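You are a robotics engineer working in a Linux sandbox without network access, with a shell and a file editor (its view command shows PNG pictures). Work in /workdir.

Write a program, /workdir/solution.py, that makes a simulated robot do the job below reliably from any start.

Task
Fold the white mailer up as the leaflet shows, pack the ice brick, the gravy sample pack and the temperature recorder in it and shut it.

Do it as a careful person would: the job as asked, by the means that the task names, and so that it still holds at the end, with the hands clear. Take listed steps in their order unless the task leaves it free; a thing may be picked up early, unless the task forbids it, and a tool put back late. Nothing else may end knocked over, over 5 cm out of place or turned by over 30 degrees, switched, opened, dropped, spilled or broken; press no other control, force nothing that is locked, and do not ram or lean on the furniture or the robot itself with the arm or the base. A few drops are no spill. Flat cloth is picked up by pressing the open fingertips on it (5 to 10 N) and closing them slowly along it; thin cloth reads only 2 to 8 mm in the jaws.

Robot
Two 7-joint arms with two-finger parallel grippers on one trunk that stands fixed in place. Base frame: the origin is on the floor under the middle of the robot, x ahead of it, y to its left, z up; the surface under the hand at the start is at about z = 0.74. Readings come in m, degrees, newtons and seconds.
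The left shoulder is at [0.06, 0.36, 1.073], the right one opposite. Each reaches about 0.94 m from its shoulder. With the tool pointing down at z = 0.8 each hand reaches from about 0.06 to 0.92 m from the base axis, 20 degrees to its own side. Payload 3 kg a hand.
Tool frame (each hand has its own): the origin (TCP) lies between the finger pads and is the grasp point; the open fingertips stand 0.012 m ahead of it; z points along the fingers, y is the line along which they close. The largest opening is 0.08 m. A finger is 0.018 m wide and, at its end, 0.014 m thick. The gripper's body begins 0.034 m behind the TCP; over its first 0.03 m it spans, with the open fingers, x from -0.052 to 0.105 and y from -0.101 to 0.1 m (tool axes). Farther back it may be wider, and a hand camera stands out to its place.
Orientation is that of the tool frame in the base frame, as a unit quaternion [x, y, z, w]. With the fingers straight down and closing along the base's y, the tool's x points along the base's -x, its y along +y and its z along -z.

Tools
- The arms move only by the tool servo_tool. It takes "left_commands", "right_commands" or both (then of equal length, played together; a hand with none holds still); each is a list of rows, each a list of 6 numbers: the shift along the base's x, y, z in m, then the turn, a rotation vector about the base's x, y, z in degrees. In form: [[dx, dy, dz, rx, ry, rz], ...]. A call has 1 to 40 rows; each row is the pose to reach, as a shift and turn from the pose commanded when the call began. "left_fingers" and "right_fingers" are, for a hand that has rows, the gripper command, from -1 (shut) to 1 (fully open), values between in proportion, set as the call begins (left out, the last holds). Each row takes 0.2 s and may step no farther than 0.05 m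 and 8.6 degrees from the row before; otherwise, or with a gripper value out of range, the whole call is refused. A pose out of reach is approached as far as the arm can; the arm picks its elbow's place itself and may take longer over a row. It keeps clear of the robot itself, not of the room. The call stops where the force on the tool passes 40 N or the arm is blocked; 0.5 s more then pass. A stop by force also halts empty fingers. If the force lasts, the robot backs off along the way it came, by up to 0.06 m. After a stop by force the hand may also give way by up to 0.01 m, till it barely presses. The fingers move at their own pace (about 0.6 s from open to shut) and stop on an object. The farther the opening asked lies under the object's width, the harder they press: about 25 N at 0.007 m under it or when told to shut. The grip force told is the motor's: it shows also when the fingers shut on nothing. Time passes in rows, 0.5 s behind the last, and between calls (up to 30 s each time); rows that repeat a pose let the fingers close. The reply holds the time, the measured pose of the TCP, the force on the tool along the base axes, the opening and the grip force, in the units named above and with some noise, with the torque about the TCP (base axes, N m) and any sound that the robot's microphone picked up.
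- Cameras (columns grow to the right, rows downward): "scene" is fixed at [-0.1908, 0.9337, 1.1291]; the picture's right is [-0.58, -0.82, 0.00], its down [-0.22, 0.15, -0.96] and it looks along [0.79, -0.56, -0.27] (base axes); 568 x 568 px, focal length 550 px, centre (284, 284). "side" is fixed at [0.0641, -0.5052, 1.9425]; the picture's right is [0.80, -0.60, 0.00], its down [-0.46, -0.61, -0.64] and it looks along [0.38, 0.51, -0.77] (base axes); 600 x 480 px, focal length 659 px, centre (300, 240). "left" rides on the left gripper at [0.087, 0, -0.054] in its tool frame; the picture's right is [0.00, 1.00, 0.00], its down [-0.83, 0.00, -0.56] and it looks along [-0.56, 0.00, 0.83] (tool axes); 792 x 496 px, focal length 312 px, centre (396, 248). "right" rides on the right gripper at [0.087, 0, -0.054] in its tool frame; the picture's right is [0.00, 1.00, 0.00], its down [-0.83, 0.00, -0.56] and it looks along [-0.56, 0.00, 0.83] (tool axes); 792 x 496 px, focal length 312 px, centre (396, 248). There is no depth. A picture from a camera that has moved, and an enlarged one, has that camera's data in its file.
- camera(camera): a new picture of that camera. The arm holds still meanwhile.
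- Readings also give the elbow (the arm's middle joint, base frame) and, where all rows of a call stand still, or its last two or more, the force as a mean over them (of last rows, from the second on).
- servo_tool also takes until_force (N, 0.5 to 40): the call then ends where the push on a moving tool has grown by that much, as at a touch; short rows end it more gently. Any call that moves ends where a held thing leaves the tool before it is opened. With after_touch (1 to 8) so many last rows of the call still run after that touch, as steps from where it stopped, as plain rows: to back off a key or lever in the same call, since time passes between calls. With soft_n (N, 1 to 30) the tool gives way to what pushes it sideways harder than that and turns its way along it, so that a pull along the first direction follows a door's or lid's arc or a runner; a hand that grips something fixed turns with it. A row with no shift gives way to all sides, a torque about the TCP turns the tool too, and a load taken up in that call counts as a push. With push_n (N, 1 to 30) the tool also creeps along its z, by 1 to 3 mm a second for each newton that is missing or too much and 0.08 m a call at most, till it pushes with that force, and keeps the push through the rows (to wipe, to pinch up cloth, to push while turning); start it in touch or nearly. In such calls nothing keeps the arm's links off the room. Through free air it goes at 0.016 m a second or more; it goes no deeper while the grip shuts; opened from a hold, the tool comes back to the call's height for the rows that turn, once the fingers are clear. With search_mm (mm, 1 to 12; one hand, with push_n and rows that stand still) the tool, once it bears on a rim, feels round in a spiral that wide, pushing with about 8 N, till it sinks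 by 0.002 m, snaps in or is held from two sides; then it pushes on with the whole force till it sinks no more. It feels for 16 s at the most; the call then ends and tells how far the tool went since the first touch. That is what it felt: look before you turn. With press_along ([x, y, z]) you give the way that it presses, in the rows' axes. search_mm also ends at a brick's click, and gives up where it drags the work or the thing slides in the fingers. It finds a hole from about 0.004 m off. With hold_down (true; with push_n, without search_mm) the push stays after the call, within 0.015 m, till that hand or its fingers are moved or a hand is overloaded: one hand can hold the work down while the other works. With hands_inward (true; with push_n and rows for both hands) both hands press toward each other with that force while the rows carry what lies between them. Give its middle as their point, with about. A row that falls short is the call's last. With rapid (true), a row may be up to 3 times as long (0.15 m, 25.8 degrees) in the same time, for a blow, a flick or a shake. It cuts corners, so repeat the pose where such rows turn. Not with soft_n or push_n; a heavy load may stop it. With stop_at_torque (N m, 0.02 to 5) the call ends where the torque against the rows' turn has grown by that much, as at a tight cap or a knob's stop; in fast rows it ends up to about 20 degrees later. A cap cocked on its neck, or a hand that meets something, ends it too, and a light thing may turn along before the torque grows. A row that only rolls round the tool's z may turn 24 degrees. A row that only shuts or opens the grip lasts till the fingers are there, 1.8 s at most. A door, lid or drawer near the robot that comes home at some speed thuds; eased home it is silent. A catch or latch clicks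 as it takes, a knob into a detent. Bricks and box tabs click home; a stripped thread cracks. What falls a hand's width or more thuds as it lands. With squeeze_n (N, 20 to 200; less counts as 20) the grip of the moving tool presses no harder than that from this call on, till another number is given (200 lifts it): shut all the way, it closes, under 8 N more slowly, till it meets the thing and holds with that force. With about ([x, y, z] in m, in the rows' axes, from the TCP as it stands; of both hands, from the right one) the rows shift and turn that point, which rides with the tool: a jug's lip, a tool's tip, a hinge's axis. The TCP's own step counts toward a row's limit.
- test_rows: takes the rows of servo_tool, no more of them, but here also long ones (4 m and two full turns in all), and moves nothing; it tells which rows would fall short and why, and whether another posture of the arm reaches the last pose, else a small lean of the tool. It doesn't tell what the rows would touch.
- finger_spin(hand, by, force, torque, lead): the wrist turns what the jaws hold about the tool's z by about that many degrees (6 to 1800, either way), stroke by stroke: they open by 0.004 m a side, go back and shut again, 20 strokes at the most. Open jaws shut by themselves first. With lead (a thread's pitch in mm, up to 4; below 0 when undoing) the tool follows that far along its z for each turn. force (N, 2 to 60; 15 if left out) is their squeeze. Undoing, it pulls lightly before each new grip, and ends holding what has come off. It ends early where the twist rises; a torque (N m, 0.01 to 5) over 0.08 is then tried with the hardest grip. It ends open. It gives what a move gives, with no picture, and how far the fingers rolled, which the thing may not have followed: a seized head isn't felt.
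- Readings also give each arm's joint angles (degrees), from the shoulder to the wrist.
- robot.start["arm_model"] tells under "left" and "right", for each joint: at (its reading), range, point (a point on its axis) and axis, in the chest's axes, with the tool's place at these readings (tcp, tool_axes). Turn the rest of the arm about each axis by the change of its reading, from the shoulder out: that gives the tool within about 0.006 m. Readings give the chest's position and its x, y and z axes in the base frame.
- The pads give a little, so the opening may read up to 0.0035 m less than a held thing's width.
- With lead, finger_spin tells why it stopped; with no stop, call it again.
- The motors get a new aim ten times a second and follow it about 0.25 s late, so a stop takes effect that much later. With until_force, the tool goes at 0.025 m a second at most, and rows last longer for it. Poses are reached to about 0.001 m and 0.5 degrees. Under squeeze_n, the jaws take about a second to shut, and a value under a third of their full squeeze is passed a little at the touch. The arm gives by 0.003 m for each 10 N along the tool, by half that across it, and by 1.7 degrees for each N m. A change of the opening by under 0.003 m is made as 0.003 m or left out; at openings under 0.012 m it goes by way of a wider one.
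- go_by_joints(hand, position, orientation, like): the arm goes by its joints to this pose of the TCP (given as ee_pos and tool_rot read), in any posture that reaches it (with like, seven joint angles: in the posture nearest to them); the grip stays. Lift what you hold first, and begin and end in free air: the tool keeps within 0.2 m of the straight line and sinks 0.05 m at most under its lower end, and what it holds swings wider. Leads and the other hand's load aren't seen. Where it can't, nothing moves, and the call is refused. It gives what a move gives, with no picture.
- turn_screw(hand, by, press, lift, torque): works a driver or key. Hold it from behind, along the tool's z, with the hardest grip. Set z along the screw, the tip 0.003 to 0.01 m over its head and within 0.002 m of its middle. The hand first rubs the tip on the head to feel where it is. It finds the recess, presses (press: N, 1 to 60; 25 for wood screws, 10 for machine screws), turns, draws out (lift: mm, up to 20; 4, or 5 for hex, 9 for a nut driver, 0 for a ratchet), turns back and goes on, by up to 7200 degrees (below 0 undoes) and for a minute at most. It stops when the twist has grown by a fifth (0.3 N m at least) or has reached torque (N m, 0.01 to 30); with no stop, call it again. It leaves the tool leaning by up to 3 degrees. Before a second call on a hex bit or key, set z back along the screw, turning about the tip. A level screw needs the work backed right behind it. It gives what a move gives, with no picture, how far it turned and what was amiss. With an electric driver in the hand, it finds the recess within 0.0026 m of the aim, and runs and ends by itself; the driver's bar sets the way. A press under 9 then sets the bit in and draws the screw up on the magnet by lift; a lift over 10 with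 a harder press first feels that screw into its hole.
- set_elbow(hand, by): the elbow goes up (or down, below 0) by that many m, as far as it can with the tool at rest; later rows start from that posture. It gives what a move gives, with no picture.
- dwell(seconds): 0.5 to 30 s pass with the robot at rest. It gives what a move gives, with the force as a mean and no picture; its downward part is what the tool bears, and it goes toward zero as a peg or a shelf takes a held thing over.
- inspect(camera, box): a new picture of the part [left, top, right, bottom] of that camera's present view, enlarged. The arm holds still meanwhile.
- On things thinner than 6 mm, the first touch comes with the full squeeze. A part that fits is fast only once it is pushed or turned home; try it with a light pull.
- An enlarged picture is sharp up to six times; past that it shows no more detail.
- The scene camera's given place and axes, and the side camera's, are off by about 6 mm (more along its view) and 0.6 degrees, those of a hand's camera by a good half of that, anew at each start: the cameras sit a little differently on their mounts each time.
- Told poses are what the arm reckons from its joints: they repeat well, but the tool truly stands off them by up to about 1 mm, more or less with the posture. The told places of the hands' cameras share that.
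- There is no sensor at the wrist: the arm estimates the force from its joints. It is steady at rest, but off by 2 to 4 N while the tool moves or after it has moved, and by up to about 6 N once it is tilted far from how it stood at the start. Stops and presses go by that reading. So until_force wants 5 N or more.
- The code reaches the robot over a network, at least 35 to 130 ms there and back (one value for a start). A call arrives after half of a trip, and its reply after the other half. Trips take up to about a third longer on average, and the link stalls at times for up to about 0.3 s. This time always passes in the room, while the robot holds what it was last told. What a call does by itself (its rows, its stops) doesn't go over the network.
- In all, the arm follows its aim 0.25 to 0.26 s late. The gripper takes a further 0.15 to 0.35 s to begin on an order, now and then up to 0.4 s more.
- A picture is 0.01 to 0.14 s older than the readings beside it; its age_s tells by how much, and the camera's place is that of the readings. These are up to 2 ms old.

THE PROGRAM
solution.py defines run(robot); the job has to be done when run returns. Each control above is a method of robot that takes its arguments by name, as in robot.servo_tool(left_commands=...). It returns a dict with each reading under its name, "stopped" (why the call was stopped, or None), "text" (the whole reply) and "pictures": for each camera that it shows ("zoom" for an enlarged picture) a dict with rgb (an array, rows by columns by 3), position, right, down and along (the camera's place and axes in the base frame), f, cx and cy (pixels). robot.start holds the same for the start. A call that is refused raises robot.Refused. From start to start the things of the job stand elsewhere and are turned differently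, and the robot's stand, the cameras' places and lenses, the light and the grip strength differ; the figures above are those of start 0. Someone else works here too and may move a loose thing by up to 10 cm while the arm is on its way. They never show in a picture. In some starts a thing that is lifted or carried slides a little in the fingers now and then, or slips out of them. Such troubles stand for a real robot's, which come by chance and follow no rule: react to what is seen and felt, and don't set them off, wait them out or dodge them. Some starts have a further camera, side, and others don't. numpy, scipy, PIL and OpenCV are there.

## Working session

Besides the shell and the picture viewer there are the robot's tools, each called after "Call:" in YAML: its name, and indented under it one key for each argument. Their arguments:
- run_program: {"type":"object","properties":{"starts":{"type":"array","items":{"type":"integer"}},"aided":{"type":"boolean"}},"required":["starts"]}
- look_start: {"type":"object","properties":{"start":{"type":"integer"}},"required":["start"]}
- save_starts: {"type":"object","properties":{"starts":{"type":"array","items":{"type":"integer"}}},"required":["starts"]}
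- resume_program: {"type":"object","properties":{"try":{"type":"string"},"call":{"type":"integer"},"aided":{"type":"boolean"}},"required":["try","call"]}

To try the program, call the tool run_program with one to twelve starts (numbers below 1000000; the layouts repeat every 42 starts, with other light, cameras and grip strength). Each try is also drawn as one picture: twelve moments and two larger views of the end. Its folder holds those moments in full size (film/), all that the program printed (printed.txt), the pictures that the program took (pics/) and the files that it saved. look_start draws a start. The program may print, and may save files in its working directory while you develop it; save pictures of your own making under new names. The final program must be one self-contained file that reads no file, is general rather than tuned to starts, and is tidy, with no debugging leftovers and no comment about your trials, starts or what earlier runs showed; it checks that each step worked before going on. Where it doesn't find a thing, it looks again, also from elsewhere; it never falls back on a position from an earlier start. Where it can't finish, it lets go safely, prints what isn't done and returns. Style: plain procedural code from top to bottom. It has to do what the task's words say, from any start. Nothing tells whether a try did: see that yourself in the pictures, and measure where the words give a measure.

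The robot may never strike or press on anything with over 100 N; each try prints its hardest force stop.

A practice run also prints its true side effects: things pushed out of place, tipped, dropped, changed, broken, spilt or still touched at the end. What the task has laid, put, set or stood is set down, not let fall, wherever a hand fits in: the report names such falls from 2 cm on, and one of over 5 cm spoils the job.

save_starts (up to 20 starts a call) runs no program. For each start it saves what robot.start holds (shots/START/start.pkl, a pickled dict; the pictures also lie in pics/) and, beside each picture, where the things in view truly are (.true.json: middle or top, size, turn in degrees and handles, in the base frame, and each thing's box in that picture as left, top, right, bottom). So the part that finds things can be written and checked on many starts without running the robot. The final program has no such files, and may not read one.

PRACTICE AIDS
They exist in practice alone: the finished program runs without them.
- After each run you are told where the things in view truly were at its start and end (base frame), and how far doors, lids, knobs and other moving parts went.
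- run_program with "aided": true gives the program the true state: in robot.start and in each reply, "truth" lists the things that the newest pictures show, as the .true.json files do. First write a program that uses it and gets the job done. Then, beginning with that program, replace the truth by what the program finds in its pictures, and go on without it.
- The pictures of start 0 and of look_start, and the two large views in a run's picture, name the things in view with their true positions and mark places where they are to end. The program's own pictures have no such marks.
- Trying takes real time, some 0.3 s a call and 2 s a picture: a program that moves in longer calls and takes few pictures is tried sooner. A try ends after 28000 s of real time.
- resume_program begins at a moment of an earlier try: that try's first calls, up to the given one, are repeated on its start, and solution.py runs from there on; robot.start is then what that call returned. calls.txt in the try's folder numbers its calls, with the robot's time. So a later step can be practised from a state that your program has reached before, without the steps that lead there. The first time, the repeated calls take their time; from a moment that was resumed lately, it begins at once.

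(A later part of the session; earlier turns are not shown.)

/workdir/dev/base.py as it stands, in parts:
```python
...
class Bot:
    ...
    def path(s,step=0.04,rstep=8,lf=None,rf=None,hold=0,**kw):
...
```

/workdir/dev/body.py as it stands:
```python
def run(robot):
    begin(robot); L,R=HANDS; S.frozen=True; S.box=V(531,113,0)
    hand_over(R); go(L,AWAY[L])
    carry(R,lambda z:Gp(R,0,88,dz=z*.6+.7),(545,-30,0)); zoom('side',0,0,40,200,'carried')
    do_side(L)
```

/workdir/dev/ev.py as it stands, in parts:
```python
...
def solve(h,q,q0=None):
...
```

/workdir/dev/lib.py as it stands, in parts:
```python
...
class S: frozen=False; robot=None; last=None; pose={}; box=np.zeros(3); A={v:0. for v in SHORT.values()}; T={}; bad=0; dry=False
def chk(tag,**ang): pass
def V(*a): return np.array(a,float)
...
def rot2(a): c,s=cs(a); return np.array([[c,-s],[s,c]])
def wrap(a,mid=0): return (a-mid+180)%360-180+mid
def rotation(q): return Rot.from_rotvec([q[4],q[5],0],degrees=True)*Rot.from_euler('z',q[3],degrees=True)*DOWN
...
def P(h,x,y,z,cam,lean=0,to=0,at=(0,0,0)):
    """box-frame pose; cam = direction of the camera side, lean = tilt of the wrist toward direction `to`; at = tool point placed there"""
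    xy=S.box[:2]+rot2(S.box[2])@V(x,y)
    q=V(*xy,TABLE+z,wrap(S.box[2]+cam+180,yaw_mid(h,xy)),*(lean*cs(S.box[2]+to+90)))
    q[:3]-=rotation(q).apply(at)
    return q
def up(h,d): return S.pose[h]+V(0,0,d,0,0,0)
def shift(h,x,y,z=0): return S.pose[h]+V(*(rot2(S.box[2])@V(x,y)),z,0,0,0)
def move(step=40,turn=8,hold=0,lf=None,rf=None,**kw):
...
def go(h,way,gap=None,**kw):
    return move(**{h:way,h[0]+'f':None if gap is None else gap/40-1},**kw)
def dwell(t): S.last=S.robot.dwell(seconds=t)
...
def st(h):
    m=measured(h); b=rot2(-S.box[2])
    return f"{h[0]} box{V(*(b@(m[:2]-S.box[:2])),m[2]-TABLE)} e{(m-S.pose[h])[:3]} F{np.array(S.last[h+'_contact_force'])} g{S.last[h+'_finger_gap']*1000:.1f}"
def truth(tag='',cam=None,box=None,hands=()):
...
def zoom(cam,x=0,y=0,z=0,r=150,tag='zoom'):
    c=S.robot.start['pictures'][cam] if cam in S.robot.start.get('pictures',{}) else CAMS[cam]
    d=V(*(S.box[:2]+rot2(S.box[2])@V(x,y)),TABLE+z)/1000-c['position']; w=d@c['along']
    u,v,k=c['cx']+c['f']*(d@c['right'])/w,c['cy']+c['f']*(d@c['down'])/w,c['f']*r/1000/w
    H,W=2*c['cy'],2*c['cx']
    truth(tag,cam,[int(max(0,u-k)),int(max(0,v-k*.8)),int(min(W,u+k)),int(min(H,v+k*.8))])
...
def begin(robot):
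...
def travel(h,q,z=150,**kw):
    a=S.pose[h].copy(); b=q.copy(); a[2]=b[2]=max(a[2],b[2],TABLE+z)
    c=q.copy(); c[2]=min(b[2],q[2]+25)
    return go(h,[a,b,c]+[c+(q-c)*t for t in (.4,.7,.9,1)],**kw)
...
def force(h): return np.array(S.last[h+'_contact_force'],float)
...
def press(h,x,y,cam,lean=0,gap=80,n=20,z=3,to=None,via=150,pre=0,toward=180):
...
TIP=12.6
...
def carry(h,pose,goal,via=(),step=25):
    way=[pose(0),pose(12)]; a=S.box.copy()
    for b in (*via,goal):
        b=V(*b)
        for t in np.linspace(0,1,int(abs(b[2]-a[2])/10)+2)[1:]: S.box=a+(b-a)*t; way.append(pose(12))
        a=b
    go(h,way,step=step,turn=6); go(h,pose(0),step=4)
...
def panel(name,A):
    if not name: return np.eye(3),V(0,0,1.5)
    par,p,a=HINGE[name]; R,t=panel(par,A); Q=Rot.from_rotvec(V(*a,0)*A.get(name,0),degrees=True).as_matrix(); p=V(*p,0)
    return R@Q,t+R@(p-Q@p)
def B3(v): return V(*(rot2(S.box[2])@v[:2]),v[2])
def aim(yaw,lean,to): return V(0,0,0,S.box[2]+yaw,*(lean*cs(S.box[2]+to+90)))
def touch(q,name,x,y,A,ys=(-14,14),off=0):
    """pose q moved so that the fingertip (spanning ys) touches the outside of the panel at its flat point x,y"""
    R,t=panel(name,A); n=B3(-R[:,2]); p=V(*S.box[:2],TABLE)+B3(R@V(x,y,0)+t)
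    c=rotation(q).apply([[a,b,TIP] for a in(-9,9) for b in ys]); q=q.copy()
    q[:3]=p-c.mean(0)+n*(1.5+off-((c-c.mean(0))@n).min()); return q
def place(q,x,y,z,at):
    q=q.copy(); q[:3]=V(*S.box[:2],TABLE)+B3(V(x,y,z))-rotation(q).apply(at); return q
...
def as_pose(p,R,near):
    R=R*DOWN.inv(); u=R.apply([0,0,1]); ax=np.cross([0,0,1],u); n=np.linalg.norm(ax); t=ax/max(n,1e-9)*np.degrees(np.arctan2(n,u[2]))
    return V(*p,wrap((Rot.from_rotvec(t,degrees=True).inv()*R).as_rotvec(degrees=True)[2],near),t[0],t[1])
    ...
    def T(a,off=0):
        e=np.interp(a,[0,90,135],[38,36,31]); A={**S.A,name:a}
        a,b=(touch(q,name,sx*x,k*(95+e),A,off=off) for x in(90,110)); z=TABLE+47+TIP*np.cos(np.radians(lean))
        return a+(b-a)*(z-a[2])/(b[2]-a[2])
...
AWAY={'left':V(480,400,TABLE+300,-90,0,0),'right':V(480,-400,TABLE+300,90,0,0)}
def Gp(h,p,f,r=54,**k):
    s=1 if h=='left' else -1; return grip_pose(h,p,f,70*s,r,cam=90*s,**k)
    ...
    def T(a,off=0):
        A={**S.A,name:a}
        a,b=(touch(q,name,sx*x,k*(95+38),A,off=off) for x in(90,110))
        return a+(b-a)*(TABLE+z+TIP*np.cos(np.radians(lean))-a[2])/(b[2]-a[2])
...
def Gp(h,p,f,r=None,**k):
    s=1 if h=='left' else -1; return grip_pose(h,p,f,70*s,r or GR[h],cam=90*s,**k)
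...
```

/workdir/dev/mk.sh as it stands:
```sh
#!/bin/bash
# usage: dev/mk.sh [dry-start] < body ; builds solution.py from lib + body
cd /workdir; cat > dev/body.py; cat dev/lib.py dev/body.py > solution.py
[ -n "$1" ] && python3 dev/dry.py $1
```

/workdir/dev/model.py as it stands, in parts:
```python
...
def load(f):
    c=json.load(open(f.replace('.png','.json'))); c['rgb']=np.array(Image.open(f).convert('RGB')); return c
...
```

```bash
cd /workdir; cat $(ls -d runs/*|tail -1)/log.txt | sed 's/ Rt=8[89]//; s/ Ri=9[01]//; s/ Ro=90//; s/ R[FB]e=[89][09]//g'; tail -1 $(ls -d runs/*|tail -1)/calls.txt
```

```text
[begin]  M(531,113,2) th0 tilt0 F=88
[pinch]  d(0,0,2) th1 tilt0 F=88 B=88 LBe=-23 r box[-60.4 -69.7  55.8] e[0.4 0.3 0.3] F[-2.   0.8 -1.4] g2.5
seat r box[-60.  -69.5  55.8] e[0.8 0.5 2.3] F[-0.3  0.4  6.4] g2.5
[carried]  d(1,-1,2) th0 tilt0 F=88 B=88
[LBe]  d(0,0,3) th0 tilt0 LBe=91 F=88
[LFe]  d(2,-2,3) th-1 tilt0 LFe=90 LBe=47 F=88
[ears]  d(1,-3,2) th-1 tilt0 LFe=146 LBe=136 F=88 l box[-0.3 87.1 45.1] e[-0.3  1.7 -0.4] F[-0.2  3.9  0. ] g55.9
[ears rest]  d(1,-1,2) th0 tilt0 F=88 LBe=82 LFe=88
[tilted]  d(1,-1,13) th0 tilt6 F=88 B=90
[under]  d(1,-1,13) th0 tilt6 F=88 LFe=88 LBe=82 l box[ -5.1 197.1  49.3] e[-0.1 -0.1 -0.3] F[-3.4  1.2 -2.7] g79.8
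[28]  d(2,0,3) th0 tilt0 Li=7 Lt=8 F=88 Lo=23 LFe=88
[60]  d(1,-2,2) th0 tilt0 Li=7 F=88 Lt=8 Lo=53 LFe=88
[90]  d(1,-1,2) th0 tilt0 Li=6 F=88 Lt=7 l box[ -4.7  76.7 158.2] e[0.3 0.7 0.1] F[-2.5 -0.6 -1.8] g79.8
[bent]  d(1,-1,2) th0 tilt0 Li=13 F=88 Lt=45 l box[ -4.3  41.1 142.2] e[0.7 0.2 1.7] F[-1.3  1.5  1.2] g79.8
[rest]  d(1,-1,2) th0 tilt0 F=88 Lt=24 B=89
[up]  d(1,-2,2) th0 tilt0 Lt=44 Li=8 Lo=90 LFe=90 LBe=90 F=88 l box[-5.  96.5 81.8] e[ 0.   0.4 -0.1] F[-2.9  2.8 -0.1] g45.8
[z]  d(1,-1,2) th0 tilt0 Li=34 Lo=90 Lt=100 LFe=90 LBe=90 F=88 l box[-4.4 76.9 48.8] e[ 0.6 -0.4  1.2] F[-1.4 -0.1  1.7] g46.0
[g34]  d(1,0,2) th0 tilt0 Li=47 Lo=90 Lt=100 LFe=90 LBe=90 F=88 l box[-4.5 82.8 47.1] e[ 0.5 -0.5  0.5] F[ 0.6 -1.  -0.1] g34.3
[g24]  d(1,0,3) th0 tilt0 Li=59 Lo=90 Lt=99 LFe=90 LBe=90 F=88 l box[-4.7 87.5 46.6] e[ 0.3 -0.8 -0. ] F[-0.7 -3.5 -1.4] g24.6
[g16]  d(1,1,3) th0 tilt1 Li=73 Lo=89 Lt=92 LFe=90 LBe=90 F=88 l box[-5.  90.8 47.3] e[ 0.  -1.5  0.7] F[ 0.1 -4.4  0.4] g20.0
[shut]  d(1,1,2) th0 tilt0 Li=95 Lo=89 Lt=76 LFe=90 LBe=90 F=88 l box[-4.6 93.4 47.3] e[ 0.4 -1.9  2.7] F[-1.2 -5.1  3. ] g14.7
[creep]  d(2,0,2) th0 tilt0 Li=109 Lo=90 Lt=71 LFe=90 LBe=90 Ri=92 F=87 l box[-4.3 94.8 46.6] e[ 0.7 -0.5  2. ] F[ 0.4 -1.9 -1. ] g9.0
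  text: ['heard: click, click']
[g9.5]  d(1,-1,2) th0 tilt0 Li=99 Lo=90 LFe=90 Lt=80 LBe=90 Ri=92 F=88 l box[-2.5 93.6 39.3] e[ 1.5 -0.9  6.3] F[-3.6  2.1 10.4] g10.8
[open]  d(1,0,2) th0 tilt1 Li=99 Lo=90 Lt=80 LFe=90 LBe=90 Ri=92 F=88
[off]  d(1,0,2) th0 tilt0 Lt=80 Ri=92 F=88 Li=99 Lo=90 LFe=90 LBe=90
199 451.4 s camera
```

```bash
cd /workdir
python3 - <<'EOF'
import json
for t in json.load(open('/workdir/shots/3/pics/000_side.true.json'))['things']:
    if 'mailer' not in t['name']: print(t)
EOF
cat >> dev/lib.py <<'EOF'
ITEMS={'ice brick':(109,52,17),'gravy sample pack':(85,52,17),'temperature recorder':(72,36,16)}
def pack(name,y,zb,h='right'):
    t=S.T[name]; Lg,W,H=ITEMS[name]; c=np.array(t['centre'])*1000; yaw=wrap(2*t['yaw'])/2
    q=V(c[0],c[1],TABLE+H-9+TIP,yaw,0,0)
    travel(h,q,gap=80,z=140); f0=force(h); go(h,q,gap=0,hold=6,squeeze_n=20); go(h,up(h,110),step=20,hold=3); truth('lift',h,hands=[h]); print('weight',force(h)-f0)
    x=1.5 if Lg>100 else 5; z=max(39,zb+H-9+TIP+1)
    go(h,[P(h,-15,y,125,180),P(h,x-2,y,100,180),P(h,x-2,y,z+10,180),P(h,x-2,y,z,180)],step=12,hold=2); truth('in',h,hands=[h])
    if Lg>100: go(h,P(h,x+4,y,z,180),step=1.5,hold=2); truth('back',hands=[h])
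    go(h,S.pose[h],gap=W+9,hold=5); go(h,[shift(h,-5,0,5),shift(h,-10,0,90)],step=20); truth('out',h)
    if not S.dry: c=np.array(S.T[name]['centre'])*1000; print(name,rot2(-S.box[2])@(c[:2]-S.box[:2]),c[2]-TABLE,S.T[name]['yaw'])
EOF
dev/mk.sh <<EOF
def run(robot):
    begin(robot); L,R=HANDS; S.frozen=True; S.box=V(545,-30,0)
    q=P(L,-5,94,45,180); go(L,q,gap=40,step=20); go(L,q+V(0,0,-14,0,0,0),step=2,hold=5); truth('press',L,hands=[L]); go(L,[up(L,90),AWAY[L]])
    carry(R,lambda z:Gp(R,0,88,dz=z*.6+.7),(545,80,0)); go(R,S.pose[R],gap=40,hold=4); go(R,[up(R,70),shift(R,0,-150,100)])
    S.frozen=False; truth('free','side'); S.frozen=True
    pack('temperature recorder' if 0 else 'ice brick',28,3); pack('gravy sample pack',-28,3); pack('temperature recorder',0,20)
    go(R,AWAY[R]); zoom('side',0,0,40,200,'packed')
EOF
```

```text
{'name': 'ice brick', 'centre': [0.419, -0.265, 0.748], 'size': [0.109, 0.052, 0.017], 'yaw': 35.0, 'tilt': 0, 'foot_top_z': [0.74, 0.757], 'box': [464, 187, 509, 203]}
{'name': 'gravy sample pack', 'centre': [0.68, -0.27, 0.748], 'size': [0.085, 0.052, 0.017], 'yaw': -150.0, 'tilt': 0, 'foot_top_z': [0.74, 0.757], 'box': [382, 151, 414, 169]}
{'name': 'temperature recorder', 'centre': [0.562, -0.197, 0.748], 'size': [0.072, 0.036, 0.016], 'yaw': 64.0, 'tilt': 0, 'foot_top_z': [0.74, 0.756], 'box': [408, 179, 438, 197]}
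```

Call:
resume_program:
  try: "064_start3"
  call: 199
  aided: true

```text
start 3: the program ran to its end; ended at 542 s after 42 calls; force stops 1, the hardest at 40 N; side effects: none; picture: runs/065_start3/film.png
truly, at the start (base frame, m): white mailer middle [0.541, 0.143, 0.741], turned -26.0 degrees; ice brick middle [0.419, -0.265, 0.748], turned 35.0 degrees; white mailer inside top [0.543, 0.146, 0.743], turned -26.0 degrees; gravy sample pack middle [0.68, -0.27, 0.748], turned -150.0 degrees; temperature recorder middle [0.562, -0.197, 0.748], turned 64.0 degrees; white mailer right back ear middle [0.691, 0.173, 0.741], turned to 0.0 degrees (shut 90.0, open 0.0); white mailer back wall middle [0.582, 0.227, 0.741], turned to -0.0 degrees (shut 90.0, open 0.0); white mailer right lid wing middle [0.723, 0.261, 0.741], turned to 0.0 degrees (shut 90.0, open 0.0); white mailer right outer wall middle [0.661, 0.085, 0.741], turned to -0.0 degrees (shut 90.0, open 0.0); white mailer lid middle [0.622, 0.31, 0.741], turned to -0.0 degrees (shut 90.0, open 0.0); white mailer right wall top middle [0.695, 0.069, 0.741], turned to 0.0 degrees (shut 90.0, open 0.0); white mailer right inner wall middle [0.729, 0.052, 0.741], turned to 0.0 degrees (shut 90.0, open 0.0); white mailer right front ear middle [0.61, 0.007, 0.741], turned to -0.0 degrees (shut 90.0, open 0.0); white mailer left back ear middle [0.472, 0.279, 0.741], turned to 0.0 degrees (shut 90.0, open 0.0); white mailer front wall middle [0.501, 0.059, 0.741], turned to 0.0 degrees (shut 90.0, open 0.0); white mailer tuck flap middle [0.66, 0.389, 0.741], turned to -0.0 degrees (shut 90.0, open 0.0)
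truly, at the end (base frame, m): white mailer middle [0.566, 0.063, 0.741], turned -83.0 degrees; ice brick middle [0.566, 0.09, 0.751], turned 8.0 degrees; white mailer inside top [0.57, 0.063, 0.743], turned -83.0 degrees; gravy sample pack middle [0.556, 0.035, 0.76], turned -173.0 degrees; temperature recorder middle [0.555, 0.082, 0.768], turned 7.0 degrees; white mailer left lid wing middle [0.612, 0.181, 0.868], turned to 0.2 degrees (shut 90.0, open 0.0); white mailer left wall top middle [0.555, 0.157, 0.811], turned to 88.0 degrees (shut 90.0, open 0.0); white mailer left outer wall middle [0.555, 0.16, 0.776], turned to 89.6 degrees (shut 90.0, open 0.0); white mailer left front ear middle [0.522, 0.153, 0.775], turned to 89.5 degrees (shut 90.0, open 0.0); white mailer left inner wall middle [0.556, 0.153, 0.777], turned to 91.4 degrees (shut 90.0, open 0.0); white mailer tuck flap middle [0.626, 0.07, 0.956], turned to -0.2 degrees (shut 90.0, open 0.0); white mailer left back ear middle [0.588, 0.161, 0.775], turned to 89.5 degrees (shut 90.0, open 0.0); white mailer lid middle [0.626, 0.07, 0.868], turned to 0.2 degrees (shut 90.0, open 0.0); white mailer right lid wing middle [0.638, -0.043, 0.868], turned to 0.6 degrees (shut 90.0, open 0.0); white mailer front wall middle [0.507, 0.056, 0.776], turned to 89.2 degrees (shut 90.0, open 0.0); white mailer right wall top middle [0.577, -0.032, 0.811], turned to 87.2 degrees (shut 90.0, open 0.0)
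truly, parts that move: white mailer right back ear turns from 90 (shut) to 0 (open) degrees: 0 at the start, 0 to 89.5 on the way, 89.5 at the end; white mailer back wall turns from 90 (shut) to 0 (open) degrees: -0 at the start, -0 to 89.9 on the way, 89.6 at the end; white mailer right lid wing turns from 90 (shut) to 0 (open) degrees: 0 at the start, 0 to 0.8 on the way, 0.6 at the end; white mailer right outer wall turns from 90 (shut) to 0 (open) degrees: -0 at the start, -0 to 89.6 on the way, 89.6 at the end; white mailer lid turns from 90 (shut) to 0 (open) degrees: -0 at the start, -1.3 to 0.7 on the way, 0.2 at the end; white mailer right wall top turns from 90 (shut) to 0 (open) degrees: 0 at the start, 0 to 88.1 on the way, 87.2 at the end; white mailer right inner wall turns from 90 (shut) to 0 (open) degrees: 0 at the start, 0 to 92.2 on the way, 92.2 at the end; white mailer right front ear turns from 90 (shut) to 0 (open) degrees: -0 at the start, -0 to 89.5 on the way, 89.5 at the end
```

```bash
cd /workdir; cat $(ls -d runs/*|tail -1)/log.txt | sed 's/ Rt=8[89]//; s/ Ri=9[012]//; s/ [RL]o=90//g; s/ [RL][FB]e=[89][09]//g'; tail -1 $(ls -d runs/*|tail -1)/calls.txt
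```

```text
[begin]  M(546,-30,2) th0 tilt0 Lt=80 F=88 Li=99
[press]  d(1,-1,2) th0 tilt0 Li=91 Lt=89 F=88 l box[-3.7 93.2 38.1] e[ 1.3 -0.8  7.1] F[-1.1 -0.3 15.5] g39.8
[free]  M(547,78,1) th-1 tilt0 F=89 B=89 Lt=88
[lift]  d(0,0,1) th-1 tilt0 Lt=88 Li=91 F=89 r box[-121.3 -345.5  131.2] e[ 0.7 -0.3  0.6] F[-0.2  1.4 -1.4] g51.5
weight [ 1.4  2.2 -1.1]
[in]  d(0,0,1) th-1 tilt0 B=89 Li=91 F=89 Lt=88 r box[ 0.7 27.7 39.6] e[ 1.2 -0.3  0.6] F[1.6 1.6 0.2] g51.5
[back]  d(4,0,1) th-1 tilt0 B=89 Li=91 F=89 Lt=88 r box[ 6.4 27.7 39.7] e[ 0.9 -0.3  0.7] F[-0.1  2.2 -1. ] g51.5
[out]  d(4,0,1) th-1 tilt0 Lt=88 F=89 Li=91 B=89
ice brick [ 7.5 27.1] 11.0 -1.0
[lift]  d(26,-15,1) th8 tilt0 B=89 F=89 Lt=88 r box[ 131.  -294.7  131.1] e[0.8 0.1 0.5] F[ 0.9  1.5 -0.2] g51.5
weight [ 1.5  0.8 -0.8]
[in]  d(21,-15,1) th7 tilt0 F=85 B=90 Rt=87 Li=91 Lt=88 r box[  7.7 -26.3  49.1] e[ 4.7  1.6 10.1] F[ 1.7  1.6 18.5] g51.7
[out]  d(19,-15,1) th7 tilt0 F=89 Rt=87 Lt=88 B=90 Li=91
gravy sample pack [  7.7 -38.9] 20.0 -173.0
[lift]  d(19,-15,1) th7 tilt0 Rt=87 F=89 B=90 Lt=88 Li=91 r box[  20.7 -275.2  130. ] e[ 0.9 -0.5  0.4] F[-0.4  2.1 -0.6] g35.4
weight [-0.8  1.  -2.1]
[in]  d(19,-15,1) th7 tilt0 F=89 B=90 Li=91 Lt=88 Rt=87 r box[ 6.1  1.6 53.1] e[ 3.1  1.6 12.5] F[-2.1 -2.7 21.7] g36.1
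[out]  d(19,-15,1) th7 tilt0 Lt=88 F=89 Li=91 B=90 Rt=87
temperature recorder [7.9 4.1] 28.0 7.0
[packed]  d(19,-15,1) th7 tilt0 Lt=88 Li=91 F=89 Rt=87 B=90
241 541.8 s inspect
```

```bash
cd /workdir; python3 - <<'EOF'
s=open('/workdir/dev/lib.py').read()
s=s.replace("go(h,[P(h,-15,y,125,180),P(h,x-2,y,100,180)","go(h,[P(h,-20,-275,125,180),P(h,-20,y,125,180)],step=30); go(h,[P(h,x-2,y,100,180)")
s=s.replace("go(h,[shift(h,-5,0,5),shift(h,-10,0,90)],step=20); truth('out',h)","go(h,[shift(h,-5,0,5),shift(h,-10,0,90)],step=20); truth('out',h); go(h,P(h,-20,-275,130,180))")
s+='''
def Wp(h,a,off=0,lean=80):
    k=1 if h=='left' else -1; d=90*k-10*k
    return touch(aim(d,lean,d),'LR'[k<0]+'w',190,k*(87+np.interp(a,[0,90],[50,42])),{**S.A,'LR'[k<0]+'w':a},off=off)
def fold_wings(wait=15):
    K={'left':1,'right':-1}; both=lambda f: {h:f(h,K[h]) for h in HANDS}
    out=lambda k,d: V(*B3(V(0,k*d,0)),0,0,0)
    move(**both(lambda h,k:[Wp(h,0,14)+out(k,70)+V(0,0,60,0,0,0),Wp(h,0,14)+out(k,60),Wp(h,0,14)]),lf=-1,rf=-1,step=25); chk('w0')
    for h in HANDS:
        go(h,[Wp(h,a) for a in np.linspace(0,95,10)],step=10,hold=5); zoom('side',0,0,80,200,'swing'); chk('w',**{'LR'[K[h]<0]+'w':95})
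        go(h,[Wp(h,a) for a in np.linspace(95,55,4)]+[Wp(h,55)+out(K[h],45)],step=15); S.A['LR'[K[h]<0]+'w']=50
    xl=58.9+125/np.tan(np.radians(S.A['B']))+1.5
    J=lambda h,k,u,g: place(aim(90*k,82,90*k),xl+2-g/2,k*u,128,(0,0,TIP))
    move(**both(lambda h,k:[J(h,k,165,44)]),lf=.1,rf=.1,step=20,hold=2); chk('j0')
    move(**both(lambda h,k:[J(h,k,58,44)]),step=8,hold=1); zoom('side',0,0,80,200,'in'); chk('j1',Lw=125,Rw=125)
    move(**both(lambda h,k:[J(h,k,58,19)]),lf=16/40-1,rf=16/40-1,step=4,hold=4); zoom('side',0,0,80,200,'shut'); print(st('left'),st('right'))
    dwell(wait)
    move(**both(lambda h,k:[J(h,k,58,44)]),lf=.1,rf=.1,step=4,hold=4)
    move(**both(lambda h,k:[J(h,k,150,44)]),step=15); zoom('side',0,0,80,200,'wings')
def fold_tuck(h='right',top=112,wait=10):
    k=1 if h=='left' else -1; q0=aim(90*k,90,90*k); R,t=panel('lid',S.A); o=V(*S.box[:2],TABLE)+B3(R@V(242.7,k*70,0)+t); l=S.A['B']+S.A['lid']
    def T(a):
        Q=Rot.from_rotvec(B3(V(0,-(l-90+a),0)),degrees=True); return as_pose(o+Q.apply([0,0,42]),Q*rotation(q0),q0[3])
    return T
'''
open('/workdir/dev/lib.py','w').write(s)
EOF
cat > /tmp/s.py <<'EOF'
import sys; sys.path.insert(0,'/workdir/dev')
from ev import *
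for box in ((545,80,0),(545,0,0),(600,40,0)):
    S.box=V(*box); S.A.update(B=89,F=89)
    for h in HANDS:
        T=fold_tuck(h); j=None
        for a in np.linspace(0,112,8):
            j,m,k=solve(h,T(a),j)
            if a in(0,112): print(box,h,a,j.round(),round(m),T(a))
EOF
python3 /tmp/s.py; python3 dev/ev.py
```

```text
(545, 80, 0) left 0.0 [-23.  30.  26. 119.  83.  80.  35.] 55 [607.8 150.  967.3  91.  -90.    0. ]
(545, 80, 0) left 112.0 [-25.  34.  27. 124.  81.  77. -85.] 50 [567.9 150.  910.2 -21.  -90.   -0. ]
(545, 80, 0) right 0.0 [  1.  32.  19. 113.  99.  72.  34.] 61 [607.8  10.  967.3 -91.   90.    0. ]
(545, 80, 0) right 112.0 [  5.  35.  16. 118. 102.  74. -86.] 56 [567.9  10.  910.2  21.   90.   -0. ]
(545, 0, 0) left 0.0 [-26.  35.  40. 118.  84.  68.  34.] 56 [607.8  70.  967.3  91.  -90.    0. ]
(545, 0, 0) left 112.0 [-27.  40.  40. 122.  85.  66. -86.] 52 [567.9  70.  910.2 -21.  -90.   -0. ]
(545, 0, 0) right 0.0 [ -2.  29.  12. 118.  94.  80.  34.] 56 [607.8 -70.  967.3 -91.   90.    0. ]
(545, 0, 0) right 112.0 [  0.  32.  11. 122.  96.  81. -86.] 52 [567.9 -70.  910.2  21.   90.   -0. ]
(600, 40, 0) left 0.0 [-26.  41.  36. 107.  78.  71.  40.] 58 [662.8 110.  967.3  91.  -90.    0. ]
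(600, 40, 0) left 112.0 [-30.  45.  39. 113.  76.  67. -79.] 54 [622.9 110.  910.2 -21.  -90.   -0. ]
(600, 40, 0) right 0.0 [ -4.  38.  20. 104.  91.  73.  39.] 61 [662.8 -30.  967.3 -91.   90.    0. ]
(600, 40, 0) right 112.0 [ -4.  40.  19. 110.  93.  74. -81.] 59 [622.9 -30.  910.2  21.   90.   -0. ]
[[-164.0, 164.0], [-99.0, 99.0], [-164.0, 164.0], [6.0, 174.0], [-164.0, 164.0], [-33.0, 179.0], [-209.0, 119.0]]
```

```bash
cd /workdir && wc -l dev/*.py && cat dev/mk.sh
```

```text
   41 dev/arm.py
   82 dev/base.py
    7 dev/body.py
  117 dev/dry.py
   31 dev/ev.py
   20 dev/geom0.py
   39 dev/kin.py
  358 dev/lib.py
   54 dev/model.py
   12 dev/mont.py
   23 dev/rect0.py
  784 total
#!/bin/bash
# usage: dev/mk.sh [dry-start] < body ; builds solution.py from lib + body
cd /workdir; cat > dev/body.py; cat dev/lib.py dev/body.py > solution.py
[ -n "$1" ] && python3 dev/dry.py $1
```

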